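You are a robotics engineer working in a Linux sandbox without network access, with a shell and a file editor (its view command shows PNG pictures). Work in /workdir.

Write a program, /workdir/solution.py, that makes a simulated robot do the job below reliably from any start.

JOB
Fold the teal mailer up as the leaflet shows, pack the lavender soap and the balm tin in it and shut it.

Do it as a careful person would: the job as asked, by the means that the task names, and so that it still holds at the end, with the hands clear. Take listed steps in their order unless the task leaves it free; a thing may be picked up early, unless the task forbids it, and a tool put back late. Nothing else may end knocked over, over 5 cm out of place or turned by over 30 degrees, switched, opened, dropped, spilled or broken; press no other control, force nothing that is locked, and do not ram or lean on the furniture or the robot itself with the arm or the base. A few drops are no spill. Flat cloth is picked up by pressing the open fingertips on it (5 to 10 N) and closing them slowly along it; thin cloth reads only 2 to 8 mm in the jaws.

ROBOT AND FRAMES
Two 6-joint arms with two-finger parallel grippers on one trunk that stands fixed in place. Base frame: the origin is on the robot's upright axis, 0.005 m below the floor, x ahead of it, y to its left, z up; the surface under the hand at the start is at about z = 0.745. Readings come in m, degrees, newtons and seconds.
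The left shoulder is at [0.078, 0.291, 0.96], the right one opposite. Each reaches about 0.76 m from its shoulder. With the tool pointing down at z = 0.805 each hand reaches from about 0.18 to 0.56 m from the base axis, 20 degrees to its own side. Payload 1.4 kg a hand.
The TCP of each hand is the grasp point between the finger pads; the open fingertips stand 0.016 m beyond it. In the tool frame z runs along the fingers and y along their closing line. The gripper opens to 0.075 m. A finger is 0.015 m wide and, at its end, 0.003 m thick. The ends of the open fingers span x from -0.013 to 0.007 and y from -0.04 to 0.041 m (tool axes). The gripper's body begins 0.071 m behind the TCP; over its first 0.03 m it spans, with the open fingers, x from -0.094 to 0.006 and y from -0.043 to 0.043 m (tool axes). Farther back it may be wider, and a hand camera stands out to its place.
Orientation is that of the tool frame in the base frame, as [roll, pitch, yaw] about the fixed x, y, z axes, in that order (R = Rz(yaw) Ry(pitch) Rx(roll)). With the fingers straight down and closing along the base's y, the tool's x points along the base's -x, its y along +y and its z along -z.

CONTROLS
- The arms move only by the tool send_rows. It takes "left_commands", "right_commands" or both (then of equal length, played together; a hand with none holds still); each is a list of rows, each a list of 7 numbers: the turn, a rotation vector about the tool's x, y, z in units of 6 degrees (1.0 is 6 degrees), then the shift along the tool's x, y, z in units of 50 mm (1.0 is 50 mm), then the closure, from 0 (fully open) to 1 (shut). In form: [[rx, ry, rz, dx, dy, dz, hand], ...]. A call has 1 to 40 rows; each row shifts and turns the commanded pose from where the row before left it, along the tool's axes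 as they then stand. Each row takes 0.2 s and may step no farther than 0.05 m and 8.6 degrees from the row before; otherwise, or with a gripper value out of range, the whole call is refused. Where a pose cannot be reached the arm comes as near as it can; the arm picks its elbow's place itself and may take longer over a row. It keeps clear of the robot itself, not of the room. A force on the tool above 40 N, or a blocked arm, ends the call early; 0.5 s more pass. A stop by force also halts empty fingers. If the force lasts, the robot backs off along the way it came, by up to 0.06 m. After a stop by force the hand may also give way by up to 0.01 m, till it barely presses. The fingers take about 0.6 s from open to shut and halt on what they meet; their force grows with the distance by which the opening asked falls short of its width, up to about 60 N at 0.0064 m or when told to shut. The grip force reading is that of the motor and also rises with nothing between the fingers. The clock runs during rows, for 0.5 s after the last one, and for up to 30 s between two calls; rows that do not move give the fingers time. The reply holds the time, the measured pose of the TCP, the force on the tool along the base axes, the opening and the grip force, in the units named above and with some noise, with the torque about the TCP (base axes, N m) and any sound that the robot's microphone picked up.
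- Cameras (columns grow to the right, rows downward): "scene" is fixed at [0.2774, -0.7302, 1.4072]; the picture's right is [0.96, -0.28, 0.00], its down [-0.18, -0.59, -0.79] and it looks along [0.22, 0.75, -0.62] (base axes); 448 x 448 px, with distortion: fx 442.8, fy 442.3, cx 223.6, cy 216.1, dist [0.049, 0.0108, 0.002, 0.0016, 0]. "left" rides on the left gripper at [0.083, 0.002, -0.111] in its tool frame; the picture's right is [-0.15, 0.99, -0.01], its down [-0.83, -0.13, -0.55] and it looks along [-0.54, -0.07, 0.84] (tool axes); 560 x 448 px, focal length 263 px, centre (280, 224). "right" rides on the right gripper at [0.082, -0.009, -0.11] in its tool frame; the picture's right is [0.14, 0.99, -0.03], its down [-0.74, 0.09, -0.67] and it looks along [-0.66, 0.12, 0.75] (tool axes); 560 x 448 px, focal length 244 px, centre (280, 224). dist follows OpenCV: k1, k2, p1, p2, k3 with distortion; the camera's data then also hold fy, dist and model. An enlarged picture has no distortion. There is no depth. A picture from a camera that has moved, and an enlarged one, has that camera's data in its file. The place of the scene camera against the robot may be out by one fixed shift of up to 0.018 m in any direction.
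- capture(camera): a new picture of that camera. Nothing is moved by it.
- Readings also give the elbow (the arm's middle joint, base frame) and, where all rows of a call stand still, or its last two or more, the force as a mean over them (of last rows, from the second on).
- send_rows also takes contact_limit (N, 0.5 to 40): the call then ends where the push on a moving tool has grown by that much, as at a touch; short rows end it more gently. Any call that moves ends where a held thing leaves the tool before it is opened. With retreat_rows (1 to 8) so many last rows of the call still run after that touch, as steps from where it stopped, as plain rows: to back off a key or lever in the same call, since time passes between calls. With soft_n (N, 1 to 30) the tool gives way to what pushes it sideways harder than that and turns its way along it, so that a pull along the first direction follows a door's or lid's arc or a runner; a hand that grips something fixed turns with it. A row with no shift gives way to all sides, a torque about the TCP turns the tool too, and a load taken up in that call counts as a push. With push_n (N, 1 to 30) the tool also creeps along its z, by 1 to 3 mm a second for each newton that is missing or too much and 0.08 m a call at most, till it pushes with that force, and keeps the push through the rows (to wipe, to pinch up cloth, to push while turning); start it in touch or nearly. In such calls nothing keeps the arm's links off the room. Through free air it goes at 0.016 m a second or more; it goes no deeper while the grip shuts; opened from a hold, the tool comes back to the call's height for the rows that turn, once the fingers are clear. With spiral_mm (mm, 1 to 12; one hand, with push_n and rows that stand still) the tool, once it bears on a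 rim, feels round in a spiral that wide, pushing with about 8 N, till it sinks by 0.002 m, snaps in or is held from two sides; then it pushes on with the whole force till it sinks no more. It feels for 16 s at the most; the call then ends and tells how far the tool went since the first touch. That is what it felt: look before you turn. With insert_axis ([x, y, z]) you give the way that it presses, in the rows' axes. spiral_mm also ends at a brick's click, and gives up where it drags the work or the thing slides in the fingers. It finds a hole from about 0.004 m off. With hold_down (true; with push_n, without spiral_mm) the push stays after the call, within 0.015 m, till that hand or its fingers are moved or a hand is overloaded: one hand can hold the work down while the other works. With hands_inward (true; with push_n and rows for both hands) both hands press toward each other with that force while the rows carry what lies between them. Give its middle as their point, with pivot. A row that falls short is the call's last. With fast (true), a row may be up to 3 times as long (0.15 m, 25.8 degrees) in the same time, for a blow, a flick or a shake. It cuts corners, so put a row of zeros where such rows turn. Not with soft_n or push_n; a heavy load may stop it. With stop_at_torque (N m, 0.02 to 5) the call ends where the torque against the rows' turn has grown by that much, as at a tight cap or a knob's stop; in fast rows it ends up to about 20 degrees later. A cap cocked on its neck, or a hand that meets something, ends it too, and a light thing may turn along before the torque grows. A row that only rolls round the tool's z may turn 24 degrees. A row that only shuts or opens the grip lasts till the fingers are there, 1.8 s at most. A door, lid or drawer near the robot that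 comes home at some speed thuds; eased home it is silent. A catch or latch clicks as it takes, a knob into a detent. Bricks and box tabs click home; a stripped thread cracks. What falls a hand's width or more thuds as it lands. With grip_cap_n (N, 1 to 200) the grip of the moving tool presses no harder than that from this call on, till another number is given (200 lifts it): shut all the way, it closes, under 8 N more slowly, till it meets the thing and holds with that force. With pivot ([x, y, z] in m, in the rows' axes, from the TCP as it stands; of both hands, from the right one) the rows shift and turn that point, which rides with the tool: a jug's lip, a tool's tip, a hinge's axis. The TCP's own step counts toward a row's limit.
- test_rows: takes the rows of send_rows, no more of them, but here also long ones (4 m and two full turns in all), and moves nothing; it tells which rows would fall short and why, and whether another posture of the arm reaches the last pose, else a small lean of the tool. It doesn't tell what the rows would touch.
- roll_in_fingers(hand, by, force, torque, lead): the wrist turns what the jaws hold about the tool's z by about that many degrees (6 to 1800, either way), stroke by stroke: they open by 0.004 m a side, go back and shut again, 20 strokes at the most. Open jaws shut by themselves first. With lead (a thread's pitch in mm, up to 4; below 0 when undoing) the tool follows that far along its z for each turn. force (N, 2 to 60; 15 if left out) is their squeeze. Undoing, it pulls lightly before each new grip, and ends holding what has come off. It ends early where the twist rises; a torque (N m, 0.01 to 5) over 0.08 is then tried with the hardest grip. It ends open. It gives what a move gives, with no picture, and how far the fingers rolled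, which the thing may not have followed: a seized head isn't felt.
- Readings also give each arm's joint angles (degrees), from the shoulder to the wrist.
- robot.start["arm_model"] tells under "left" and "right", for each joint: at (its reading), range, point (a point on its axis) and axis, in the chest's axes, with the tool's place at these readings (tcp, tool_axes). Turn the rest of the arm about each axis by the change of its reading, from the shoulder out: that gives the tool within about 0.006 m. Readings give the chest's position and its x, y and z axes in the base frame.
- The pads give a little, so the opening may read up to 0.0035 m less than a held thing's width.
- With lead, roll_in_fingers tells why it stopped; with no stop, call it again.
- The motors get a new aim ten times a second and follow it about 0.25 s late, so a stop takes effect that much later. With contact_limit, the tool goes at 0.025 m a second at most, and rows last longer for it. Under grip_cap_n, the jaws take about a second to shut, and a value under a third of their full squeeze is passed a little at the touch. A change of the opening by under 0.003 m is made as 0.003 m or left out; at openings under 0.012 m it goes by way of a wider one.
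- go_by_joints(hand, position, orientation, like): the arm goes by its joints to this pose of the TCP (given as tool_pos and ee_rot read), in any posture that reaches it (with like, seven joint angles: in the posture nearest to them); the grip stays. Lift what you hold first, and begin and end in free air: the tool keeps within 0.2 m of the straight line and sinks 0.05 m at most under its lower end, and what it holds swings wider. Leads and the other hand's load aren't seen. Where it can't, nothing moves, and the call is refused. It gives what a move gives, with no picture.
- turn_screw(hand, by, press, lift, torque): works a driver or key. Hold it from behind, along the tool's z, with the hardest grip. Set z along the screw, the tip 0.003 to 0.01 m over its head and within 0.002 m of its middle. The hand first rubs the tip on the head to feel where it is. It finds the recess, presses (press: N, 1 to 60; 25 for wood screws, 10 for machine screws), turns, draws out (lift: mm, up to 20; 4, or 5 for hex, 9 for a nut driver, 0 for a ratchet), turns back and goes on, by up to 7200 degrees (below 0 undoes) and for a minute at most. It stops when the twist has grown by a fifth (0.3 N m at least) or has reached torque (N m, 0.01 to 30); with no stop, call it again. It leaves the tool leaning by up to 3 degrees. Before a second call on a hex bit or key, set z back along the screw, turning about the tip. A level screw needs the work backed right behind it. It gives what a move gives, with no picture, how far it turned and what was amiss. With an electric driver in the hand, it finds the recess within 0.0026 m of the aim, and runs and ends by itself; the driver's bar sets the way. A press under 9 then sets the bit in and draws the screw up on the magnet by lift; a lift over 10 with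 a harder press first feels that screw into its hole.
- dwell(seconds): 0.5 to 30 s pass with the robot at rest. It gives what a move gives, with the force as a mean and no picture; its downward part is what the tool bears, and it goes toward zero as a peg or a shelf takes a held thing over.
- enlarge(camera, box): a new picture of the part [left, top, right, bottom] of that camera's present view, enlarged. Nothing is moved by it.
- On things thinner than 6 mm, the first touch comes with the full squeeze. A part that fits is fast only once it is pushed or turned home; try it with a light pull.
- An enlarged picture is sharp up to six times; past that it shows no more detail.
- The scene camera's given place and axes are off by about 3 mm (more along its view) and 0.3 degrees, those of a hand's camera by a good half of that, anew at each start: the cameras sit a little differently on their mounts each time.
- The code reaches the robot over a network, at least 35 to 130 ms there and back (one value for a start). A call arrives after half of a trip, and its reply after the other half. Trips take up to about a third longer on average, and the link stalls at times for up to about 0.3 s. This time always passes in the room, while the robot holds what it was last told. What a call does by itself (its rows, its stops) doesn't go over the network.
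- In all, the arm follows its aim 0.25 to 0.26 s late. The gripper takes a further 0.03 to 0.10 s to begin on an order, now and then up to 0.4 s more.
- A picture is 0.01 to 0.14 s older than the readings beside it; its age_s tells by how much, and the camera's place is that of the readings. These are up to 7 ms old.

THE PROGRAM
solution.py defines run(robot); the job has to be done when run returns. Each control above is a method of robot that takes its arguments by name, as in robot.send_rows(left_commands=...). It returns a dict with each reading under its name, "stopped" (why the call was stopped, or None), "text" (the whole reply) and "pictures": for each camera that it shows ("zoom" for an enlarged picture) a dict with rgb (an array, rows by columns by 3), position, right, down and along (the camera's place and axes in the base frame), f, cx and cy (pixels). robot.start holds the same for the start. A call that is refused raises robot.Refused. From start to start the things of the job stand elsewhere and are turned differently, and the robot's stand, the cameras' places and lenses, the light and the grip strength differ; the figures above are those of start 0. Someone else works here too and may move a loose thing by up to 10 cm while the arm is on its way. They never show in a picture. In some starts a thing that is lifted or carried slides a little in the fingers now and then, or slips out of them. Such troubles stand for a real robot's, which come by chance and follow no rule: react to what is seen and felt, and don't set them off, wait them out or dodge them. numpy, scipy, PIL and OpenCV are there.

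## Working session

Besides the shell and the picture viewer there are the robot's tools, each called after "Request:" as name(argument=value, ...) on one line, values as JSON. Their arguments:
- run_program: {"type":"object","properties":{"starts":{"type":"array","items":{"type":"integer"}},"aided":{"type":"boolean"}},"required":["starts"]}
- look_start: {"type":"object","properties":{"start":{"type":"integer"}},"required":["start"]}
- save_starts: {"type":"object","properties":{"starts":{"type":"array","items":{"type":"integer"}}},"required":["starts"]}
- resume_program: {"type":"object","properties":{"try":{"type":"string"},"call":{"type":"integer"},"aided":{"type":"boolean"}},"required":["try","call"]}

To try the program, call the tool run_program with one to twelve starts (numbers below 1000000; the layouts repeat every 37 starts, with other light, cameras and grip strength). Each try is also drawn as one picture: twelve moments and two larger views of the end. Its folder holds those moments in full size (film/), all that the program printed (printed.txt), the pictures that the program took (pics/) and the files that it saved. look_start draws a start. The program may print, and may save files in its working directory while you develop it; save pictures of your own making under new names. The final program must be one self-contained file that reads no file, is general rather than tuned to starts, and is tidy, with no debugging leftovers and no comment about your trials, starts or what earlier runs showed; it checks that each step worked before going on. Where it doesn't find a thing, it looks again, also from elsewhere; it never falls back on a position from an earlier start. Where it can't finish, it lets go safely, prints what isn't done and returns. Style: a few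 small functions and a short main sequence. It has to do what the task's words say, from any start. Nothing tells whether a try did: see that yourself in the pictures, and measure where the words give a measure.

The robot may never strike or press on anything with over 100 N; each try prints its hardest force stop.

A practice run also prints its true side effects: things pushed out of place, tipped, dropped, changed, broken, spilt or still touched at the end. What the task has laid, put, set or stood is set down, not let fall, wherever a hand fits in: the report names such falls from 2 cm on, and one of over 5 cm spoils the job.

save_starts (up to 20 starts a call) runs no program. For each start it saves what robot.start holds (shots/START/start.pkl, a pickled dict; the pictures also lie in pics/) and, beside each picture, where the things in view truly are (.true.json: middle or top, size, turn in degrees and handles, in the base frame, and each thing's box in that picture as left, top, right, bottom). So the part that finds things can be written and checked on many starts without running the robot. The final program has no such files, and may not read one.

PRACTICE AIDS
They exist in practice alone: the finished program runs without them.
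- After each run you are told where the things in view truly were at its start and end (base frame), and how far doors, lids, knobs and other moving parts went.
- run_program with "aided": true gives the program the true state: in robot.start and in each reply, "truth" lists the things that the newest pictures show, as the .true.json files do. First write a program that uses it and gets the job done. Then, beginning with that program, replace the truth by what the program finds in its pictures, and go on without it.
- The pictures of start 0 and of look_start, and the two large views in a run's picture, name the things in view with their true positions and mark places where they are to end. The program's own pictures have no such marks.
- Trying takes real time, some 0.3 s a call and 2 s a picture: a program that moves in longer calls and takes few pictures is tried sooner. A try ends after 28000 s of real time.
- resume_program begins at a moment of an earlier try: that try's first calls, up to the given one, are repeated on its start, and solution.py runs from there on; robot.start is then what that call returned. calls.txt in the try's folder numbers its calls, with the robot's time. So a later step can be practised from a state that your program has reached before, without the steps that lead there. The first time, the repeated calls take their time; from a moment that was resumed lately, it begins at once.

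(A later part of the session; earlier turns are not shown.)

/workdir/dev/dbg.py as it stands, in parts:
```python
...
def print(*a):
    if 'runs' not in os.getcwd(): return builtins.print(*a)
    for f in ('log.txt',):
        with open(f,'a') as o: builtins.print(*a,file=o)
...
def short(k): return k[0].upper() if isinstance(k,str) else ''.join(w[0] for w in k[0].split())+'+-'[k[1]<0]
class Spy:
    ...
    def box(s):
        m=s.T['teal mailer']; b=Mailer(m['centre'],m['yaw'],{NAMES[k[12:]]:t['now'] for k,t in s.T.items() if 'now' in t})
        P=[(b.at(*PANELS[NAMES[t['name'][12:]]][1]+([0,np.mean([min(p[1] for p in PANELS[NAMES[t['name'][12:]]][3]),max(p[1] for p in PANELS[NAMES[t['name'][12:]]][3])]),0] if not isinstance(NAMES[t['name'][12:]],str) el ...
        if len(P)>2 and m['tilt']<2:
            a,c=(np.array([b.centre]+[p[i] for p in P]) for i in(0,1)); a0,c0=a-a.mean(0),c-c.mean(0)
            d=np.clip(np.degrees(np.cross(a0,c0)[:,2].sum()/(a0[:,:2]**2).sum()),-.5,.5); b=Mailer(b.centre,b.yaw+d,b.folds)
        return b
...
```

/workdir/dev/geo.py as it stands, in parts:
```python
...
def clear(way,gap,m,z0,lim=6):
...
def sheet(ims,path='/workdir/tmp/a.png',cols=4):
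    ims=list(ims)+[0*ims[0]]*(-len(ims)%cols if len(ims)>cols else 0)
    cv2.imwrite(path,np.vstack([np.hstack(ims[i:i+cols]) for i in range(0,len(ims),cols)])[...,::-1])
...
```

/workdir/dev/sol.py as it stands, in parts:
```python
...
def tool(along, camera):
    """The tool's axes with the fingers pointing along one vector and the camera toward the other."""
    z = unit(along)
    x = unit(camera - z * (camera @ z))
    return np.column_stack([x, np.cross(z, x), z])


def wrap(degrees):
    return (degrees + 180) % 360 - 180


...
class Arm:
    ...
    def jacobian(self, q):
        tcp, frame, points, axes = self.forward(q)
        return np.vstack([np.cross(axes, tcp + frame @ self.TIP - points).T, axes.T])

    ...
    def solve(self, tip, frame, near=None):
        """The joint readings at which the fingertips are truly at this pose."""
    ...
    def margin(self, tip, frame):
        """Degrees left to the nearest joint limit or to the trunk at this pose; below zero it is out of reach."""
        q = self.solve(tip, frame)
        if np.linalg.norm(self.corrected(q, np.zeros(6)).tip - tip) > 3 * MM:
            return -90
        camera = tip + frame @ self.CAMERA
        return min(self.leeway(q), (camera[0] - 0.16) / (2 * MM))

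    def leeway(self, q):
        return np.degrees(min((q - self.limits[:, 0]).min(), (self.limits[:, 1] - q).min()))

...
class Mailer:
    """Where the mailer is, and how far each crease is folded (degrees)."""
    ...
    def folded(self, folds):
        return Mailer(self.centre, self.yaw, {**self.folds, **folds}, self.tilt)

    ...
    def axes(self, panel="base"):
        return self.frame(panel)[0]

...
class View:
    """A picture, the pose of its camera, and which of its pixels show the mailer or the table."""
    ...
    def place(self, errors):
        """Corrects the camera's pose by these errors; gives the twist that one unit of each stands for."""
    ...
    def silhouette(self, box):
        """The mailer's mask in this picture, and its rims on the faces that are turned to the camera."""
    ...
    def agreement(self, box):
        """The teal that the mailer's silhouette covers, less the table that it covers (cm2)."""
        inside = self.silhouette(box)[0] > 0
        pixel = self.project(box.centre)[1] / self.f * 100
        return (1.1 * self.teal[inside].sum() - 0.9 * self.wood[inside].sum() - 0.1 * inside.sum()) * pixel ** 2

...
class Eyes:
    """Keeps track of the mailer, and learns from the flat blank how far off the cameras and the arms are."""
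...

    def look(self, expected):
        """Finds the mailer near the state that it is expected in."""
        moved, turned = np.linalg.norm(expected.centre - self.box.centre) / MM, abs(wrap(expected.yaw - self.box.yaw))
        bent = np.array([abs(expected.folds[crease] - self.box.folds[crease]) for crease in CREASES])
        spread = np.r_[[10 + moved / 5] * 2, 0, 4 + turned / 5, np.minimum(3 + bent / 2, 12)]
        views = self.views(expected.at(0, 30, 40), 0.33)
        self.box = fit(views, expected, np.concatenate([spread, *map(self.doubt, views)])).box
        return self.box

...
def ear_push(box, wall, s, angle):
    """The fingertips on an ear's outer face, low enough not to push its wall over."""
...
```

```bash
cd /workdir && dev/lg 4 | cut -c1-200
```

```text
=== 101_start0
[25] calibrated 0.4s d[-2.9 -2.2 -3.4] dy-0.7 
[26] notice soap None (([ 303., -267.]), 175) ([0.304, -0.266, 0.756], 176.0, 0)
[28] notice soap right (([ 298., -266.]), 174) ([0.304, -0.266, 0.756], 176.0, 0)
[40] notice soap right (([ 467., -380.]), 0) ([0.479, -0.375, 0.756], -179.0, 0)
[42] notice tin None None ([0.436, 0.391, 0.754], -72.0, 0)
[43] notice tin None None ([0.436, 0.391, 0.754], -72.0, 0)
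[45] notice tin left (([436., 387.]), 43) ([0.436, 0.391, 0.754], -72.0, 0)
[57] line_up box[381 88 747] y159 | d[1.4 1.4 0. ] dy0.1 
[68] line_up box[371 76 747] y164 | d[1.5 1.4 0. ] dy0.1 
[108] calibrated 0.6s d[-1. 0.9 -3.8] dy-0.8 <a 108>
[118] raise_front box[371 78 747] y164 | d[ 0.1 1.3 -0. ] dy0.2 
[129] raise_front box[371 78 747] y164 F19 | d[ 0.7 0.2 -0. ] dy0.2 
[142] raise_front box[367 45 747] y-168 F71 | d[-0.3 1.9 0. ] dy0.5 fe+1/-1 fe-2/-1 <b 142>
[156] raise_back box[368 45 747] y-167 F72 L16 | d[0.2 2.3 0. ] dy0.3 
[168] raise_back box[370 45 748] y-167 F68 B80 L4 | d[-1.3 0.1 -1. ] dy-0.1 L7/4 w+-3/0 <c 168>
[173] square_up box[381 2 748] y-90 t1 F68 B82 L4 | d[-0.6 3.2 -1. ] dy-0.3 T3/-0
[177] square_up box[380 5 747] y-90 F68 B82 L5 | d[1.2 0.5 0. ] dy0.1 T3/-0
[189] fold_ears box[383 6 747] y-90 F56 B78 L10 | d[-0.1 -0. 0. ] dy0.1 T3/-0
[201] square_up box[385 3 747] y-89 F56 B78 L9 | d[1.3 0.8 0. ] dy-0.2 
[205] square_up box[385 3 747] y-88 F56 B78 L9 | d[1.5 0.4 0. ] dy-0.1 
[217] fold_ears box[387 4 747] y-88 F56 B76 L12 | d[ 5. 1.1 -0. ] dy-0.4 B81/76 L5/12 fe+82/91 be+86/91 <d 217>
[252] clamp_ears box[386 3 747] y-87 F86 B88 L-3 | d[ 0.7 -0. -0. ] dy0.1 F80/86
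 # 279 {'heard': 'click, click'}
[285] fold_side box[387 3 747] y-88 F87 B88 L-3 | d[ 1.3 -1.1 0. ] dy0.3 F82/87 t-94/89 <e 285>
[294] side2 box[387 3 747] y-88 F87 B88 L-3 fe+81 | d[1.1 0.9 0. ] dy-0.3 fe+89/81 w--3/0
 # 323 {'heard': 'click, click'}
[329] fold_side box[388 4 747] y-87 F88 B88 L-3 i+94 | d[-1.5 -0.2 -0. ] dy-0.1 o+85/90 t+90/87 i+90/94 fe-87/90
[342] side2 box[387 2 747] y-86 F89 B89 L-3 | d[0.5 0. 0. ] dy0.5 B86/89 L2/-3 <f 342>
[345] notice soap right (([ 463., -381.]), 180) ([0.479, -0.375, 0.756], -179.0, 0)
[354] pack box[387 2 747] y-86 F89 B89 L-3 | d[ 0.6 -0.2 0. ] dy0.3 
[366] notice soap right (([400., -27.]), 5) ([0.402, -0.029, 0.759], -174.0, 0)
[369] notice tin left (([436., 390.]), 78) ([0.436, 0.391, 0.754], -72.0, 0)
[380] notice tin left (([381., 399.]), 22) ([0.385, 0.4, 0.754], -69.0, 0)
[383] notice tin left (([383., 400.]), 167) ([0.385, 0.4, 0.754], -69.0, 0)
[391] pack box[387 -1 747] y-84 soap[29 12 12] F89 B89 L-2 | d[-0.1 0.5 0. ] dy0.2 L1/-2
[403] notice tin left (([392., 32.]), 72) ([0.393, 0.036, 0.757], -64.0, 0) <g 404>
[411] fold_wings box[385 3 747] y-85 soap[31 13 12] tin[-31 11 11] F89 B89 L-2 | d[-0.5 0.5 0. ] dy-0.2 L-6/-2
[415] turn_by_lid box[393 3 747] y-80 soap[31 12 12] tin[-32 9 10] F89 B90 L3 | d[ 2.1 -0.7 0. ] dy-0.2 F94/89 L-1/3 fe+87/90 be+86/90
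[431] fold_wings box[390 5 747] y-81 soap[32 13 12] tin[-31 10 10] F90 B91 w+172 | d[ 1. -0.3 0. ] dy1.0 L5/1 o+93/90
[435] turn_by_lid box[396 3 748] y-92 soap[32 13 11] tin[-30 10 10] F90 B91 L4 w+172 | d[ 1.6 1.7 -1. ] dy-1.3 w-4/0
[449] fold_wings box[393 1 747] y-91 soap[31 13 12] tin[-31 11 10] F90 B91 L4 w+172 w-94 | d[1.2 1.2 0. ] dy-0.6 <h 449>
[454] turn_by_lid box[402 3 747] y-70 soap[30 11 12] tin[-35 8 10] F90 B91 L4 w+172 w-94 | d[1.4 2.1 0. ] dy0.5 L6/4
[459] tuck_in box[402 3 747] y-69 soap[31 8 12] tin[-34 3 10] F90 B91 L38 w+172 w-94 | d[ 2. -0.7 0. ] dy-0.6 T-4/-0 w-97/94
[466] tuck_in box[400 1 747] y-68 soap[30 8 12] tin[-34 4 10] F90 B91 L72 T103 w+172 w-94 | d[-2.2 -0.6 0. ] dy-0.4 T107/103 <i 466>
[474] press_lid box[397 -1 747] y-68 soap[31 9 12] tin[-34 5 10] F90 B91 L69 T104 w+103 w-94 | d[-0.2 -0. -0. ] dy0.4 be+86/90
[481] press_lid box[394 -2 747] y-66 soap[30 8 12] tin[-34 4 10] F89 B91 L91 T88 w+103 w-94 | d[1.9 0. 0. ] dy0.0 L89/91 be+86/90 o+92/90 <j 481>
=== 101_start1
[25] calibrated 0.4s d[-6.6 0.3 -3.1] dy1.2 
[26] notice soap None None ([0.339, -0.403, 0.758], 98.0, 0)
[27] notice soap None None ([0.339, -0.403, 0.758], 98.0, 0)
[29] notice soap left None ([0.339, -0.403, 0.758], 98.0, 0)
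[32] notice soap right (([ 350., -404.]), 99) ([0.339, -0.403, 0.758], 98.0, 0)
[34] notice tin None None ([0.503, 0.25, 0.755], 106.0, 0)
[35] notice tin None (([502., 256.]), 162) ([0.503, 0.25, 0.755], 106.0, 0)
[37] notice tin left (([501., 265.]), 26) ([0.503, 0.25, 0.755], 106.0, 0)
[49] notice tin left (([466., 377.]), 84) ([0.475, 0.364, 0.755], 106.0, 0)
[61] line_up box[415 41 748] y-141 | d[-0.3 1.5 -0. ] dy-0.2 
[72] line_up box[375 55 748] y173 | d[-0.4 1. -0. ] dy-0.1 
[83] line_up box[366 69 748] y166 | d[-0. 0.7 -0. ] dy-0.1 
[123] calibrated 0.7s d[ 0.5 -3.8 -5.8] dy1.3 <a 123>
[133] raise_front box[366 69 748] y166 | d[ 0.2 1. -0. ] dy-0.0 
[145] raise_front box[366 69 748] y166 F19 | d[ 0.9 -0.6 -0. ] dy0.2 B-3/0 L-10/0 w+6/0 be--4/0
[157] raise_front box[364 40 748] y-170 F72 | d[-0.5 -0.4 -0. ] dy0.0 <b 157>
[171] raise_back box[364 42 748] y-168 F72 L15 | d[-1.3 0.8 -0. ] dy-0.1 F69/72
 # 176 {'right hand out of reach, approached as far as the arm can': 'row 33 (row 33: the arm would meet the other arm; short by 0.004 m and 1.0 degrees)'}
[185] raise_back box[362 43 749] y-169 t1 F71 B81 L4 | d[-1.5 4.3 -1. ] dy0.3 be+1/-1 w+-3/0 o--2/1 <c 185>
[190] square_up box[375 -3 749] y-92 t1 F71 B83 L4 | d[-1.5 5.3 -1. ] dy0.2 F78/71 fe+3/-1 t+4/-0 i+3/-0
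[194] square_up box[375 0 749] y-92 F71 B83 L4 | d[ 0. 1.6 -1. ] dy0.1 F79/71 fe+3/-1 o+-3/0 t+4/-0 i+4/-0 w+3/0
[206] fold_ears box[383 1 748] y-93 F56 B83 L6 | d[ 0.2 1.4 -0. ] dy0.1 be+-7/-1 o+-5/-0 t+6/-0 i+5/-0 be-99/91
[218] square_up box[385 -2 748] y-91 F56 B76 L12 | d[1.3 0.4 0. ] dy-0.0 T7/1 o+-3/0 t+3/-0 i+3/-0 be-96/91
[222] square_up box[385 -2 748] y-91 F56 B77 L11 | d[0.8 0.5 0. ] dy0.0 T12/1 fe-95/92 be-95/91
 # 228 {'stopped': 'stopped in row 9 (right hand): the force on the tool passed its limit at 40 N (the readings are from after the stop); the commanded pose is now the measured one'}
[237] fold_ears box[407 1 748] y-89 F73 B84 L6 fe+4 | d[ 2.2 0.7 -0. ] dy-0.3 L9/6 T20/1 fe+95/4 fe-94/92 be-95/91 w--3/0 <d 237>
[272] clamp_ears box[404 0 748] y-90 F73 B88 L-3 fe+4 | d[ 1.4 5.6 -0. ] dy1.3 F89/73 B94/88 L-11/-3 T7/1 fe+96/4 be+93/90 w+4/0 fe-94/92 be-95/91
EXC Failure('an inner side wall does not roll down') ['side1:58', 'fold_side:1076', 'pinch_side:1037']
[299] exc box[406 -1 748] y-91 l[-87 23 27] e[-1 2 9] f[-1 1 5] g18.7 r[84 16 1] e[2 1 0] f[1 -2 11] g2.1 F58 B89 L-3 fe+5 t-46 i-117
=== 101_start2
[25] calibrated 0.5s d[10.9 -2.4 0.2] dy-1.4 
[26] notice soap None (([ 477., -286.]), 70) ([0.492, -0.276, 0.747], -108.0, 0)
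[28] notice soap right (([ 475., -291.]), 70) ([0.492, -0.276, 0.747], -108.0, 0)
[39] notice soap right (([ 467., -379.]), 180) ([0.49, -0.365, 0.747], -179.0, 0)
[41] notice tin None None ([0.509, 0.293, 0.747], -58.0, 0)
[42] notice tin None (([507., 281.]), 176) ([0.509, 0.293, 0.747], -58.0, 0)
[44] notice tin left (([507., 280.]), 156) ([0.509, 0.293, 0.747], -58.0, 0)
[55] notice tin left (([463., 375.]), 109) ([0.467, 0.388, 0.747], -59.0, 0)
[67] line_up box[383 63 739] y-154 | d[ 0.6 0.6 -0. ] dy0.0 
[78] line_up box[380 67 739] y172 | d[ 0.3 0.8 -0. ] dy-0.1 
[118] calibrated 0.6s d[ 5.4 9.7 -1.7] dy-1.9 <a 118>
[128] raise_front box[380 69 739] y172 | d[-0.2 2.5 -0. ] dy0.1 be--3/0
[140] raise_front box[380 60 739] y173 F15 | d[0.7 1.3 0. ] dy0.3 B-12/0 L-23/-0 T-14/0 be+6/0 w+5/0 be--3/0
EXC Failure('the left hand cannot reach [0.4 0.1 0.8]') ['front:54', 'raise_front:844', 'move:292', 'move_both:287']
[148] exc box[381 58 739] y173 t1 l[-22 -75 16] e[-2 -57 -2] f[1 -1 0] g2.4 r[38 342 187] e[2 -3 -1] f[-1 -1 0] g0.0 F30
=== 101_start9
[25] calibrated 0.4s d[ 3.7 9.9 -2. ] dy0.1 
[26] notice soap None (([ 604., -213.]), 18) ([0.592, -0.214, 0.761], -162.0, 0)
[28] notice soap right (([ 603., -218.]), 18) ([0.592, -0.214, 0.761], -162.0, 0)
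[40] notice soap right (([ 466., -378.]), 1) ([0.457, -0.376, 0.761], -180.0, 0)
[42] notice tin None None ([0.588, 0.316, 0.758], 156.0, 0)
[43] notice tin None (([597., 316.]), 94) ([0.588, 0.316, 0.758], 156.0, 0)
[45] notice tin left (([593., 321.]), 79) ([0.588, 0.316, 0.758], 156.0, 0)
[57] notice tin left (([467., 374.]), 28) ([0.463, 0.372, 0.758], 155.0, 0)
[69] line_up box[380 -24 751] y-42 | d[ 0.7 -0.4 -0. ] dy0.0 
[80] line_up box[386 -65 751] y-21 | d[ 0.4 -0.2 -0. ] dy0.0 
[91] line_up box[368 -58 751] y10 | d[-0.1 -0.2 0. ] dy0.0 
[102] line_up box[358 -69 751] y14 | d[ 0.1 -0.8 -0. ] dy0.0 
[142] calibrated 0.6s d[ 9.4 -3.6 -5.2] dy0.2 <a 142>
[152] raise_front box[359 -70 751] y14 | d[-1. 1.4 -0. ] dy-0.0 
[163] raise_front box[359 -70 751] y14 F17 | d[-1.4 0.7 -0. ] dy0.1 
[176] raise_front box[357 -41 751] y-12 F71 | d[0.1 2.4 0. ] dy0.3 F79/71 fe+3/-1 o+-2/1 <b 176>
[190] raise_back box[357 -43 751] y-13 F72 L15 | d[0. 3.9 0. ] dy0.0 L18/15 o+-2/0
[202] raise_back box[358 -41 751] y-13 F70 B80 L5 | d[-0. 1.6 0. ] dy0.0 <c 202>
[207] square_up box[372 -1 753] y-90 t1 F70 B81 L5 | d[ 1.4 1.7 -2. ] dy0.3 o-2/-1
[211] square_up box[371 -2 751] y-89 F70 B81 L7 | d[ 0.3 -0.8 0. ] dy0.0 fe+3/-1
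[223] fold_ears box[376 -2 751] y-88 F56 B76 L13 | d[ 0.6 -1.2 0. ] dy-0.0 fe+82/91 be+99/90
[235] square_up box[378 -1 751] y-90 F56 B79 L9 | d[-0.7 0.3 0. ] dy0.1 
[239] square_up box[378 -1 751] y-91 F56 B79 L9 | d[-0.5 -0.3 0. ] dy-0.1 
[251] fold_ears box[383 -2 751] y-91 F56 B76 L13 | d[-1.1 -0.4 0. ] dy-0.0 fe-88/91 be-99/91 <d 251>
[285] clamp_ears box[382 -2 751] y-91 F86 B86 L-2 | d[-1.6 -1.9 0. ] dy0.1 F79/86 o--3/1
 # 309 {'heard': 'click, click'}
[315] fold_side box[383 0 751] y-90 F86 B86 L-2 t+82 i+98 | d[-0.7 0.2 -0. ] dy0.0 F90/86 t+92/82 i+94/98 o--3/1 <e 315>
[324] side2 box[383 0 751] y-90 F87 B86 L-2 t+82 i+98 | d[-0.1 0.4 -0. ] dy0.2 fe+86/90 o+94/90 fe-90/87
 # 340 {'heard': 'click, click'}
[346] fold_side box[385 -2 751] y-91 F87 B88 L-2 t+83 i+98 | d[-0.9 0.8 -0. ] dy-0.0 
[359] side2 box[384 -4 751] y-91 F89 B89 L-2 t+82 i+97 | d[-1.2 0.1 -0. ] dy0.2 L1/-2 <f 359>
[362] notice soap right (([ 464., -379.]), 1) ([0.457, -0.376, 0.761], -180.0, 0)
[371] pack box[384 -4 751] y-91 F89 B89 L-2 t+82 i+97 | d[-0.4 -0. 0. ] dy0.2 
[383] notice soap right (([397., -35.]), 0) ([0.39, -0.037, 0.764], 180.0, 0)
[386] notice tin left (([467., 375.]), 87) ([0.463, 0.372, 0.758], 155.0, 0)
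[394] pack box[382 -9 751] y-89 soap[28 8 13] F89 B89 L-2 t+83 i+97 | d[-1.9 0.3 -0. ] dy-0.1 
[405] notice tin left (([400., 25.]), 134) ([0.394, 0.027, 0.761], 155.0, 0) <g 406>
[413] fold_wings box[383 -6 751] y-89 soap[33 9 13] tin[-32 13 10] F89 B89 L-3 t+83 i+97 | d[-0.2 -0.4 0. ] dy0.3 
[417] turn_by_lid box[390 1 751] y-80 soap[32 8 13] tin[-32 12 10] F89 B90 L3 t+82 i+97 | d[-0.7 -0.2 0. ] dy0.5 L6/3
[433] fold_wings box[388 3 751] y-82 soap[33 9 13] tin[-31 13 10] F89 B91 L2 t+83 i+97 w+172 | d[2.1 0.8 0. ] dy2.1 L6/2 T-3/-0 o+93/90 w--5/0
[437] turn_by_lid box[383 2 751] y-92 soap[34 7 13] tin[-30 11 10] F90 B91 L4 t+83 i+97 w+172 | d[ 0.9 -1.5 0. ] dy-0.1 
[451] fold_wings box[381 1 751] y-93 soap[33 10 13] tin[-33 13 10] F90 B91 L5 t+83 i+97 w+172 w-95 | d[-0.1 0.7 0. ] dy0.4 o+92/90 <h 451>
[456] turn_by_lid box[391 3 751] y-71 soap[31 10 13] tin[-35 13 10] F90 B91 L4 t+83 i+97 w+172 w-95 | d[1.2 2.2 0. ] dy0.2 L6/4 o+93/90
[461] tuck_in box[391 3 751] y-71 soap[31 7 13] tin[-34 9 10] F90 B91 L39 t+83 i+97 w+172 w-95 | d[-0.4 -0.5 0. ] dy-0.4 w-98/95
[468] tuck_in box[391 3 751] y-71 soap[32 6 13] tin[-34 9 10] F89 B91 L71 T103 t+83 i+97 w+172 w-95 | d[-0.6 -2. 0. ] dy-0.1 T106/103 <i 468>
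[476] press_lid box[390 2 751] y-71 soap[31 7 13] tin[-34 10 10] F89 B91 L67 T105 t+84 i+96 w+103 w-95 | d[-1.1 0.3 -0. ] dy0.1 be+85/90
[483] press_lid box[387 0 751] y-70 soap[31 7 13] tin[-35 9 10] F89 B91 L91 T88 t+84 i+96 w+103 w-95 | d[-0.4 0.3 0. ] dy0.1 L88/91 o+94/90 <j 483>
```

```bash
cd /workdir; sed -n 222,232p runs/101_start1/calls.txt | cut -c1-260; ls runs/101_start1 runs/101_start1/film | head -60
```

```text
222 302.7 s capture
223 305.0 s send_rows
224 311.1 s send_rows
225 312.9 s send_rows
226 314.3 s send_rows
227 315.7 s send_rows
228 318.0 s send_rows
229 318.8 s go_by_joints
230 319.6 s go_by_joints
231 322.1 s send_rows
232 322.9 s send_rows
runs/101_start1:
a.pkl
b.pkl
c.pkl
cal123.pk
cal25.pk
calls.txt
d.pkl
film
film.png
log.txt
look0061.pk
look0072.pk
look0083.pk
look0133.pk
look0145.pk
look0157.pk
look0171.pk
look0185.pk
look0190.pk
look0194.pk
look0206.pk
look0218.pk
look0222.pk
look0237.pk
look0272.pk
miss0029.pk
pics
printed.txt
sheet0.png
solution.py

runs/101_start1/film:
00_0s.png
01_28s.png
02_46s.png
03_72s.png
04_94s.png
05_121s.png
06_144s.png
07_185s.png
08_227s.png
09_291s.png
10_347s.png
11_418s.png
```

```bash
cd /workdir && cat dev/geo.py
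```

```text
# offline geometry: gripper point clouds, clearance, simple renderer
import sys; sys.path.insert(0,'/workdir/dev')
from sol import *
import pickle
from scipy.spatial import ConvexHull, cKDTree
np.set_printoptions(precision=1,suppress=True,linewidth=200)
def boxv(x,y,z): return np.array([(a,b,c) for a in x for b in y for c in z],float)
def cyl(c,ax,r,h,n=12):
    F=tool(np.array(ax,float),np.array([.3,.5,.8])); t=np.arange(n)*2*np.pi/n
    return np.array([np.array(c)+F@[r*np.cos(a),r*np.sin(a),k*h/2] for a in t for k in(-1,1)])
def parts(gap):
    g=gap/2; P={}
    for s in(1,-1):
        P['f%d'%s]=np.array([(x,s*(g+k*t),z) for x,z,t in((6,16,3),(-7,16,3),(6,-12,6),(-35,-12,6)) for k in(0,1)],float)
        P['F%d'%s]=np.array([(x,s*(g+k*t),z) for x,z,t in((6,-12,6),(-35,-12,6),(6,-60,18),(-62,-38,14),(-80,-60,18)) for k in(0,1)],float)
    P['plate']=boxv((-96,6),(-45,45),(-60,-85)); P['motor']=cyl((-44,0,-130),Z,30,90); P['cam']=boxv((77,103),(-16,16),(-109,-135)); P['brk']=boxv((0,80),(-8,8),(-128,-136))
    P['wrist']=cyl((-44,0,-190),X,32,80)
    return P
def solids(way,gap): return {k:way.tip+(v*MM-Arm.TIP)@way.axes.T for k,v in parts(gap).items()}
def inpoly(poly,p): return np.array([cv2.pointPolygonTest(np.array(poly,'f'),(float(x),float(y)),False)>=0 for x,y in p])
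_PP={}
def panelpts(k):
    if k not in _PP:
        a=np.array(PANELS[k][3],float); g=np.mgrid[a[:,0].min():a[:,0].max():4,a[:,1].min():a[:,1].max():4].reshape(2,-1).T
        e=np.vstack([np.linspace(p,q,int(np.linalg.norm(q-p)/3)+2) for p,q in zip(a,np.roll(a,-1,0))]); g=np.vstack([g[inpoly(a,g)],e]); _PP[k]=np.c_[g,0*g[:,0]]*MM
    return _PP[k]
def sd(v,P): E=ConvexHull(v).equations; return (P@E[:,:3].T+E[:,3]).max(1)
def nm(k): return k if isinstance(k,str) else k[0]+'+-'[k[1]<0]
def clear(way,gap,m,z0,lim=6):
    S=solids(way,gap); out=[]
    for k,v in S.items():
        d=(v[:,2].min()-z0)/MM
        if d<lim: out.append(f'{k}:table {d:.0f}')
        if m:
            for p in PANELS:
                R,t=m.frame(p); d=sd(v,panelpts(p)@R.T+t).min()/MM-1.5
                if d<lim: out.append(f'{k}:{nm(p)} {d:.0f}')
    return out
def dense(v):
    h=ConvexHull(v); w=np.random.default_rng(0).dirichlet([.4]*3,30); return np.vstack([v]+[w@v[t] for t in h.simplices])
def between(w1,g1,w2,g2):
    A=solids(w1,g1);B=solids(w2,g2)
    return min((round(sd(a,dense(b)).min()/MM),k,j) for k,a in A.items() for j,b in B.items())
def render(m,hands,at,az=200,el=30,w=0.25,n=336,z0=None):
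    d=-rot(Z,az)@rot(Y,-el)@X; r=unit(np.cross(d,Z)); C=np.column_stack([r,np.cross(d,r),d]); T=[]
    pr=lambda P:((np.array(P)-at)@C)*[n/2/w,n/2/w,1]+[n/2,n/2,0]
    if m:
        for k,v in PANELS.items():
            nr=m.axes(k)[:,2]; T.append(([m.at(x,y,0,k) for x,y in v[3]],nr,(90,200,200) if nr@d<0 else (40,150,110),1))
    for (way,gap),col in zip(hands,((200,130,110),(130,130,220))):
        for v in solids(way,gap).values():
            h=ConvexHull(v); T+=[(v[t],e[:3],col,0) for t,e in zip(h.simplices,h.equations) if e[:3]@d<0]
    I=np.full((n,n,3),235,np.uint8); D=np.full((n,n),9.); yy,xx=np.mgrid[:n,:n]
    for P,nr,col,edge in T:
        u=pr(P); M=np.zeros((n,n),np.uint8); q=(u[:,:2]*16).astype(np.int32); cv2.fillPoly(M,[q],1,shift=4)
        if edge: cv2.polylines(M,[q],True,2,shift=4)
        k=M>0; a=np.linalg.lstsq(np.c_[u[:,:2],np.ones(len(u))],u[:,2],rcond=None)[0]; z=np.clip(a[0]*xx[k]+a[1]*yy[k]+a[2],u[:,2].min(),u[:,2].max())-(M[k]==2)*.001
        ok=z<D[k]; i,j=yy[k][ok],xx[k][ok]; D[i,j]=z[ok]; I[i,j]=np.where((M[i,j]==2)[:,None],20,np.array(col)*(0.55+0.45*abs(nr@unit(d-Z+.4*r))))
    return I
def sheet(ims,path='/workdir/tmp/a.png',cols=4):
    ims=list(ims)+[0*ims[0]]*(-len(ims)%cols if len(ims)>cols else 0)
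    cv2.imwrite(path,np.vstack([np.hstack(ims[i:i+cols]) for i in range(0,len(ims),cols)])[...,::-1])
def arms(s=0):
    r=pickle.load(open(f'/workdir/shots/{s}/start.pkl','rb')); return {h:Arm(h,r) for h in SIDE}
```

```bash
cd /workdir && cat > dev/off.py <<'E'
# offline: load a state, dry-run steps with an ideal robot, report margins / singularities / clearances
import sys; sys.path.insert(0,'/workdir/dev')
from de import *
def load(state):
    arms,sc,n,T,mem=pickle.load(open('/workdir/runs/'+state+'.pkl','rb')); return arms['arms'],mem
def lk(run,n): return pickle.load(open(f'/workdir/runs/{run}/look{n:04d}.pk','rb'))
E
cat > tmp/t.py <<'E'
from off import *
A,mem=load('101_start1/c'); L=lk('101_start1',237); box=L['before']; t=lk('101_start1',222)['truth']
print(box.centre*1000,box.yaw,{short(k):round(v) for k,v in box.folds.items()})
a=A['right']; s=1; q=None
for ang in range(-20,171,20):
    w=ear_push(box,'front',s,ang); q=a.solve(w.tip,w.axes,q); J=a.jacobian(q)
    print(ang,np.degrees(q).round(),round(a.leeway(q)),np.linalg.svd(J)[1][-1].round(3),(w.tip*1000).round(),clear(w,0,t.folded({('front ear',1):ang}),box.centre[2]-.0015,4))
print(np.degrees(a.limits.T))
E
PYTHONPATH=dev python3 tmp/t.py
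```

```text
Traceback (most recent call last):
  File "/workdir/tmp/t.py", line 1, in <module>
    from off import *
  File "/workdir/dev/off.py", line 3, in <module>
    from de import *
  File "/workdir/dev/de.py", line 2, in <module>
    from dbg import *
  File "/workdir/dev/dbg.py", line 2, in <module>
    import sol
  File "/workdir/dev/sol.py", line 6, in <module>
    import cv2
ModuleNotFoundError: No module named 'cv2'
```

View /workdir/runs/101_start1/sheet0.png

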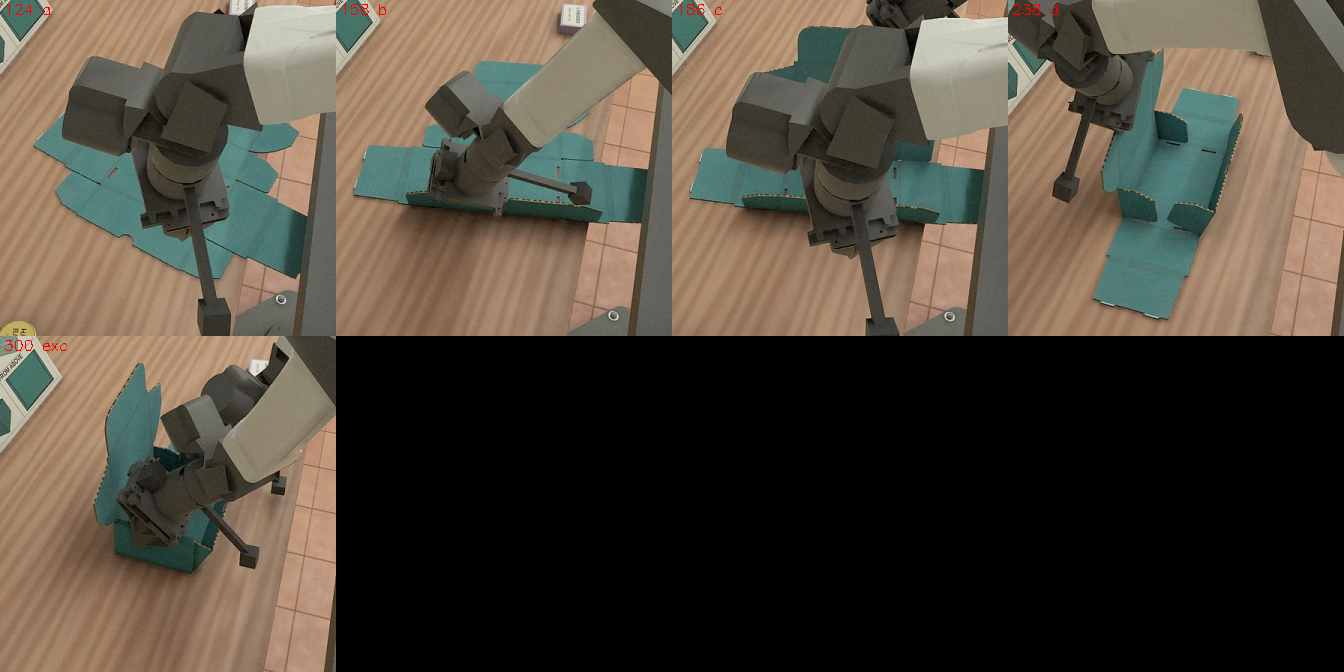

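```bash
cd /workdir && cat > dev/py <<'E'
#!/bin/sh
PYTHONPATH=/workdir/dev:$PYTHONPATH exec python3 "$@"
E
chmod +x dev/py; dev/py tmp/t.py
```

```text
[387.6   1.4 742.2] -89.74882102738829 {'F': 56, 'B': 77, 'L': 11, 'T': 12, 'fe+': 0, 'be+': -1, 'o+': -2, 't+': 2, 'i+': 2, 'w+': -1, 'fe-': 95, 'be-': 95, 'o-': -2, 't-': 2, 'i-': 1, 'w-': -2}
-20 [ 20.  23. 162. -41.  53. -54.] 12 0.086 [ 305. -122.  750.] ['f1:front ear+ -4', 'F1:front ear+ 1', 'f-1:front ear+ -3']
0 [ 18.  20. 159. -35.  51. -56.] 14 0.092 [ 316. -125.  758.] ['f1:front ear+ -4', 'F1:front ear+ 1', 'f-1:front ear+ -3', 'F-1:front ear+ 2']
20 [ 16.  20. 151. -23.  49. -60.] 22 0.105 [ 338. -123.  765.] ['f1:front ear+ -3', 'F1:front ear+ 2', 'f-1:front ear+ -2']
40 [ 16.  21. 146. -15.  48. -62.] 28 0.113 [ 350. -117.  767.] ['f1:front ear+ -4', 'F1:front ear+ 1', 'f-1:front ear+ -3']
60 [ 16.  23. 140.  -9.  47. -62.] 33 0.119 [ 359. -107.  769.] ['f1:front ear+ -4', 'F1:front ear+ 1', 'f-1:front ear+ -3']
80 [ 18.  24. 136.  -4.  46. -62.] 38 0.123 [363. -94. 771.] ['f1:front ear+ -2', 'F1:front ear+ 2', 'f-1:front ear+ -3']
100 [ 20.  25. 132.  -1.  46. -62.] 41 0.125 [362. -81. 773.] ['f1:front ear+ -0', 'f-1:front ear+ 0']
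120 [ 21.  26. 130.   2.  45. -61.] 41 0.126 [358. -68. 772.] ['f1:front ear+ 2', 'f-1:front ear+ 2']
140 [ 23.  28. 129.   3.  44. -60.] 41 0.125 [349. -58. 770.] ['f1:front ear+ 2', 'f-1:front ear+ 3']
160 [ 24.  29. 128.   4.  43. -60.] 40 0.123 [339. -50. 766.] ['f1:front ear+ 3', 'f-1:front ear+ 4']
[[-146.3  -86.3   21.   -86.3    3.7 -116.3]
 [ 171.3  116.3  173.3   86.3  176.3  116.3]]
```

```bash
cd /workdir && cat >> dev/off.py <<'E'
import glob
_A={}
def records(pat='*'):
    for f in sorted(glob.glob(f'/workdir/runs/{pat}/look*.pk')):
        L=pickle.load(open(f,'rb')); L['id']=f.split('/')[-2]+'/'+f[-7:-3]; yield L
def views_of(L):
    if not _A: _A.update(arms(0))
    V=[]
    for pic,h,q,hd in L['views']:
        v=View(pic,h and _A[h]); v.q,v.heading=q,hd; v.place(L['errors'][Eyes.PARTS[h or 'scene']]); V.append(v)
    return V
def overlay(v,*boxes,n=336):
    I=(255*(v.picture['rgb']/255)**.7).astype(np.uint8).copy()
    for b,c in zip(boxes,((255,0,0),(255,255,0))): cv2.drawContours(I,cv2.findContours(v.silhouette(b)[0],cv2.RETR_LIST,cv2.CHAIN_APPROX_NONE)[0],-1,c,1)
    return cv2.resize(I,(n*5//4,n),interpolation=cv2.INTER_AREA)
E
cat > tmp/t.py <<'E'
from off import *
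for L in records('10*'):
    t=L['truth']; w=L['who']
    alts={'fold_ears':[((e+' ear',s),) for s in(1,-1) for e in('front','back')]}.get(w)
    if not alts: continue
    V=views_of(L); o=''
    for (k,) in alts:
        d=[v.agreement(t.folded({k:90}))-v.agreement(t.folded({k:0})) for v in V]; o+=f" {short(k)}{t.folds[k]:.0f}:"+','.join(f'{x:.0f}' for x in d)
    print(L['id'],o)
E
dev/py tmp/t.py; ls runs/*/look*.pk | wc -l
```

```text
101_start0/0189  fe+-1:-11,-2,0 be+-1:-10,-2,0 fe-92:3,7,2 be-90:2,23,0
101_start0/0217  fe+91:6,2,4 be+91:9,-0,24 fe-92:0,38,2 be-90:0,1,-1
101_start1/0206  fe+-1:2,-1,0 be+-1:0,-2,0 fe-92:2,8,2 be-91:10,22,-0
101_start1/0237  fe+4:-0,-2,0 be+91:3,0,22 fe-92:4,33,1 be-91:9,-0,-0
101_start9/0223  fe+91:1,2,6 be+90:13,0,23 fe--1:-5,0,-1 be--1:-7,0,-2
101_start9/0251  fe+91:6,2,7 be+90:13,-2,1 fe-91:1,5,2 be-91:5,22,-0
181
```

```bash
cd /workdir && cat > dev/evl.py <<'E'
from off import *
from multiprocessing import Pool
MAIN=('front','back','lid')
def snap(b):
    f={k:(v if (k in MAIN and abs(v)>1.2 or k=='lid' and b.folds['back']>30) else min((0,90,95,104,172) if k=='tuck' or k[0]=='wing' else (0,90),key=lambda a:abs(a-v))) for k,v in b.folds.items()}
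    return Mailer(b.centre,b.yaw,f)
def variants(L):
    e,b=snap(L['expected']),snap(L['before'])
    moved,turned=np.linalg.norm(e.centre-b.centre)/MM,abs(wrap(e.yaw-b.yaw)); bent=np.array([abs(e.folds[c]-b.folds[c]) for c in CREASES])
    P=np.r_[[10+moved/5]*2,0,4+turned/5]; on=np.array([e.folds[c]!=0 for c in CREASES]); main=np.array([c in MAIN for c in CREASES]); S=np.minimum(3+bent/2,12)
    D=L['doubt']; near=[h and np.linalg.norm((L['hands'][h][0].tip-e.centre)*[1,1,1])<.2 for _,h,_,_ in L['views']]
    D2=[np.repeat([4,2],3) if n else d for d,n in zip(D,near)]
    yield 'all',e,np.r_[P,S],D
    yield 'on',e,np.r_[P,S*on],D
    yield 'main',e,np.r_[P,(S+2)*on*main],D
    yield 'main1',e,np.r_[P,on*np.where(main,S+2,1)],D
    yield 'main1n',e,np.r_[P,on*np.where(main,S+2,1)],D2
def one(L):
    out={}; t=L['truth']
    for name,e,sp,D in variants(L):
        b=fit(views_of(L),e,np.concatenate([sp,*D])).box
        out[name]=[np.linalg.norm((b.centre-t.centre)[:2])/MM,wrap(b.yaw-t.yaw),*[b.folds[c]-t.folds[c] for c in MAIN],np.linalg.norm(b.at(0,212,0,'lid')-t.at(0,212,0,'lid'))/MM]
    return L['id'],L['who'],out
if __name__=='__main__':
    R=Pool(2).map(one,list(records(sys.argv[1] if len(sys.argv)>1 else '*')),4); pickle.dump(R,open('/workdir/tmp/evl.pk','wb'))
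    for n in R[0][2]:
        E=np.abs([r[2][n] for r in R]); print(f'{n:8}','rms',np.sqrt((E**2).mean(0)),'95%',np.percentile(E,95,0),'max',E.max(0))
    for i,w,o in R:
        if (np.abs(o[n])>[3.5,1.2,6,4,6,6]).any(): print(i,w,np.array(o[n]))
E
time OMP_NUM_THREADS=1 dev/py dev/evl.py
```

```text
all      rms [2.  0.4 3.7 1.6 2.9 6.1] 95% [4.1 0.7 7.4 2.6 4.3 5.7] max [ 7.   2.1 25.2 11.6 23.5 67.2]
on       rms [1.7 0.3 3.7 1.7 2.6 6.2] 95% [3.2 0.5 8.1 2.2 3.6 4.5] max [ 4.9  2.  23.4 14.8 20.9 71.9]
main     rms [1.6 0.3 3.9 1.7 3.2 6.6] 95% [3.  0.6 7.4 2.4 4.6 4.9] max [ 4.9  1.3 23.5 12.2 29.9 76.1]
main1    rms [1.7 0.3 3.9 1.7 3.2 6.5] 95% [3.  0.6 7.8 2.4 4.5 4.9] max [ 4.9  1.3 23.2 11.6 29.9 76.1]
main1n   rms [1.6 0.3 4.3 2.  2.8 6.7] 95% [3.2 0.6 9.4 2.4 4.3 4.5] max [ 5.1  1.5 28.7 18.5 20.7 81.3]
083_start9/0193 raise_back [ 2.5 -0.2  9.4  0.3 -0.1  2.6]
083_start9/0266 first_side [  3.8   0.3 -10.6   1.   -0.7   4.4]
083_start9/0322 first_side [ 3.9 -0.3 12.5  2.2 -2.   1.1]
090_start4/0241 clamp_ears [  0.9   0.  -11.   -2.2   2.8   1.6]
090_start4/0295 fold_side [ 3.4  0.6  6.3  1.  -1.   2.6]
091_start4/0241 clamp_ears [  0.7   0.1 -10.7  -2.1   2.8   1.9]
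091_start4/0286 fold_side [ 1.9  0.2 -5.4 -1.2  9.3  9.9]
096_start4/0267 clamp_ears [ 1.3 -0.1 27.1  0.5 -1.2  1.2]
096_start4/0309 fold_side [ 3.8 -0.7 28.7 -2.8  0.6  4.5]
097_start4/0305 fold_side [ 0.8  0.1 -9.8 -1.5  7.1  6.5]
100_start4/0437 tuck_in [ 1.5 -0.2  0.3  0.5 12.8 20.8]
100_start4/0459 press_lid [ 1.4  0.  -0.2 -0.6 -5.   9.1]
101_start0/0173 square_up [ 4.4 -0.1 -0.4 -0.6  1.6  3.7]
101_start0/0329 fold_side [ 1.1  0.1 -6.2 -0.9  1.6  1.2]
101_start0/0435 turn_by_lid [ 2.6 -1.2  1.   0.1  0.7  3.2]
101_start0/0459 tuck_in [  2.   -1.5   2.3  12.7 -14.7  12.6]
101_start1/0185 raise_back [ 4.4  0.3 -1.2 -1.2  0.6  6.8]
101_start1/0190 square_up [ 5.1  0.1  0.5 -0.1  0.4  5.1]
101_start1/0194 square_up [ 1.7  0.1 10.7 -0.2  0.3  2. ]
101_start1/0272 clamp_ears [ 5.   1.1 18.6 -0.8  2.9  2.4]
101_start2/0140 raise_front [  1.    0.1   0.4 -18.5 -20.7  81.3]
101_start9/0190 raise_back [ 2.1  0.   8.7  0.3 -0.1  2.2]
101_start9/0285 clamp_ears [ 3.2  0.  -7.5 -2.1  2.5  2.4]
101_start9/0461 tuck_in [ 1.4 -1.2  2.8  0.3 -0.5  1.5]
101_start9/0483 press_lid [ 0.7 -0.  -0.4  0.4 -4.5  6.6]
real	0m46.136s
user	1m28.601s
sys	0m1.052s
```

```bash
cd /workdir && cat > dev/show.py <<'E'
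from off import *
ims=[]
for a in sys.argv[1:]:
    r,n=a.split('/'); L=lk(r,int(n))
    for v in views_of(L):
        I=(255*(v.picture['rgb']/255)**.7).astype(np.uint8).copy(); m=v.silhouette(L['truth'])[0]
        I[(m>0)&v.wood]=(255,128,0); I[(m==0)&v.teal]=(0,255,255); I[(m>0)&~v.wood&~v.teal]+=np.uint8([30,0,40])
        ims.append(cv2.resize(I,(400,320),interpolation=cv2.INTER_AREA))
sheet(ims,cols=3)
E
dev/py dev/show.py 101_start2/140 101_start0/459 101_start1/190
```

```text
(no output)
```

View /workdir/tmp/a.png

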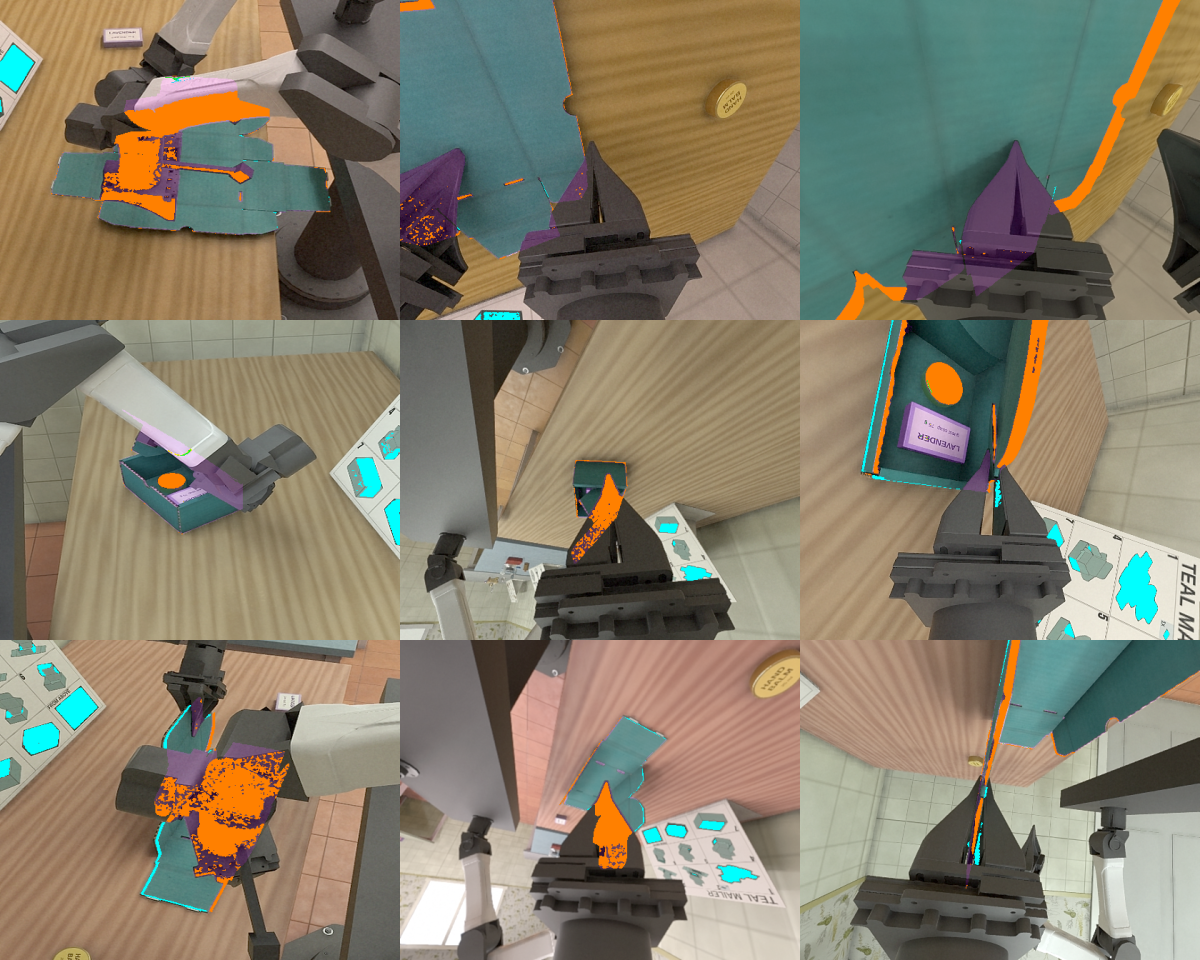

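```bash
cd /workdir && cat > tmp/t.py <<'E'
from off import *
# chroma/brightness of true table next to the box vs. false wood inside the true silhouette, relative to picture's median of warm pixels
P,N=[],[]
for i,L in enumerate(records('*')):
    if i%3 or L['who'] in('pack','fold_wings','turn_by_lid','tuck_in'): continue
    for v in views_of(L):
        m=v.silhouette(L['truth'])[0]; r,g,b=np.moveaxis(v.rgb,2,0); c=(r-b)/(r+b+15)
        if v.wood.sum()<3000: continue
        c0,r0=np.median(c[v.wood]),np.median(r[v.wood]); F=np.dstack([c/c0,r/r0,(r-b)/np.median((r-b)[v.wood])])
        near=lambda k:cv2.dilate(np.uint8(v.teal&(m>0)),np.ones((k,k)))>0
        ring=near(9)&~near(5)
        P.append(F[ring&v.wood&(cv2.dilate(m,np.ones((3,3)))==0)][::5]); N.append(F[v.wood&(cv2.erode(m,np.ones((25,25)))>0)][::20])
P,N=np.vstack(P),np.vstack(N); np.set_printoptions(precision=2)
print(np.percentile(P,[1,5,10,25,50],0).T); print(np.percentile(N,[50,75,90,95,99],0).T)
for a,b in((.6,0),(.7,0),(0,.3),(0,.4),(0,.5),(.6,.3),(.65,.35),(.7,.3)): print(a,b,[(((X[:,0]>a)&(X[:,2]>b)).mean()).round(2) for X in(P,N)])
A=arms(0); L=lk('101_start0',189); t=L['truth']; pic=pickle.load(open('shots/0/start.pkl','rb'))
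print([np.round(pickle.load(open(f'shots/{s}/start.pkl','rb'))['pictures']['scene']['position'],2) for s in range(20)])
def vis(way,h,box,cam):
    pos,R,f=cam; C=way.tip+way.axes@(pos-Arm.TIP); axes,org=(np.array(p) for p in zip(*map(box.frame,PANELS))); Q=org[RIM_PANEL]+np.einsum('nij,nj->ni',axes[RIM_PANEL],RIM_PLACE)
    l=(Q-C)@way.axes@R; u=f*l[:,:2]/l[:,2:]; lt=(Arm.TIP-pos)@R; ut=f*lt[:2]/lt[2]; d=u-ut
    hid=(d[:,1]>-5)&(abs(d[:,0])<10+.55*d[:,1])|(d[:,1]>130)&(abs(d[:,0])<150)
    return ((abs(u)<[275,220]).all(1)&~hid&(l[:,2]>0)).mean()
cams=[(np.array([.083,.002,-.111]),np.array([[-.15,.99,-.01],[-.83,-.13,-.55],[-.54,-.07,.84]]).T,263),(np.array([.082,-.009,-.11]),np.array([[.14,.99,-.03],[-.74,.09,-.67],[-.66,.12,.75]]).T,244)]
boxes=[lk('101_start0',n)['truth'] for n in(68,168,189,342,459)]; res=[]
for ax in(0,.15,.3,.45):
  for ay in(.4,.6,.8):
    for hd in(120,140,160,180):
        w=Way(np.array([.3,.28,.747+.19]),tool([ax,-ay,-1],rot(Z,hd)@X)); v=np.array([[vis(w,'left',b,c) for c in cams] for b in boxes]).mean(1)
        res.append((v.mean().round(2),ax,ay,hd,round(A['left'].margin(w.tip,w.axes)),v))
for r in sorted(res,key=lambda r:-r[0])[:10]+[r for r in res if r[1:4]==(.15,.4,120)]: print(*r)
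E
dev/py tmp/t.py
```

```text
[[0.58 0.7  0.79 0.88 0.97]
 [0.23 0.44 0.58 0.76 0.93]
 [0.23 0.45 0.54 0.72 0.9 ]]
[[0.71 0.92 1.14 1.27 1.48]
 [0.26 0.35 0.78 0.97 1.19]
 [0.22 0.3  0.75 0.99 1.38]]
0.6 0 [np.float64(0.98), np.float64(0.73)]
0.7 0 [np.float64(0.95), np.float64(0.51)]
0 0.3 [np.float64(0.98), np.float64(0.25)]
0 0.4 [np.float64(0.97), np.float64(0.19)]
0 0.5 [np.float64(0.92), np.float64(0.17)]
0.6 0.3 [np.float64(0.97), np.float64(0.23)]
0.65 0.35 [np.float64(0.95), np.float64(0.19)]
0.7 0.3 [np.float64(0.94), np.float64(0.21)]
[array([ 0.28, -0.73,  1.41]), array([0.25, 0.6 , 1.46]), array([0.45, 0.53, 1.58]), array([-0.31, -1.06,  1.95]), array([ 0.2 , -0.03,  1.77]), array([ 0.19, -0.8 ,  1.75]), array([0.2 , 0.63, 1.87]), array([ 0.14, -0.69,  1.94]), array([0.32, 0.63, 1.52]), array([ 0.16, -0.51,  1.72]), array([ 0.26, -0.67,  1.94]), array([ 0.28, -0.75,  1.51]), array([0.11, 0.43, 1.76]), array([0.11, 0.64, 1.49]), array([-0.29, -0.4 ,  1.81]), array([ 0.13, -1.39,  1.83]), array([0.37, 0.61, 1.65]), array([0.27, 0.64, 1.53]), array([-0.14, -1.  ,  1.57]), array([-0.12, -0.72,  1.92])]
0.96 0.3 0.6 140 15 [0.92 0.97 0.94 0.95 1.  ]
0.96 0.45 0.4 140 10 [0.94 0.97 0.95 0.96 1.  ]
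0.96 0.45 0.6 140 11 [0.91 0.96 0.96 0.98 1.  ]
0.95 0 0.6 180 14 [0.88 0.88 1.   1.   1.  ]
0.95 0.15 0.4 160 14 [0.89 0.89 0.99 1.   1.  ]
0.95 0.15 0.8 140 17 [0.92 0.96 0.92 0.95 1.  ]
0.95 0.3 0.4 140 15 [0.93 0.93 0.92 0.94 1.  ]
0.95 0.3 0.4 160 6 [0.88 0.89 1.   1.   1.  ]
0.95 0.3 0.6 160 7 [0.84 0.89 1.   1.   1.  ]
0.95 0.3 0.8 140 15 [0.9  0.94 0.96 0.97 1.  ]
0.7 0.15 0.4 120 24 [0.9  0.78 0.66 0.59 0.58]
```

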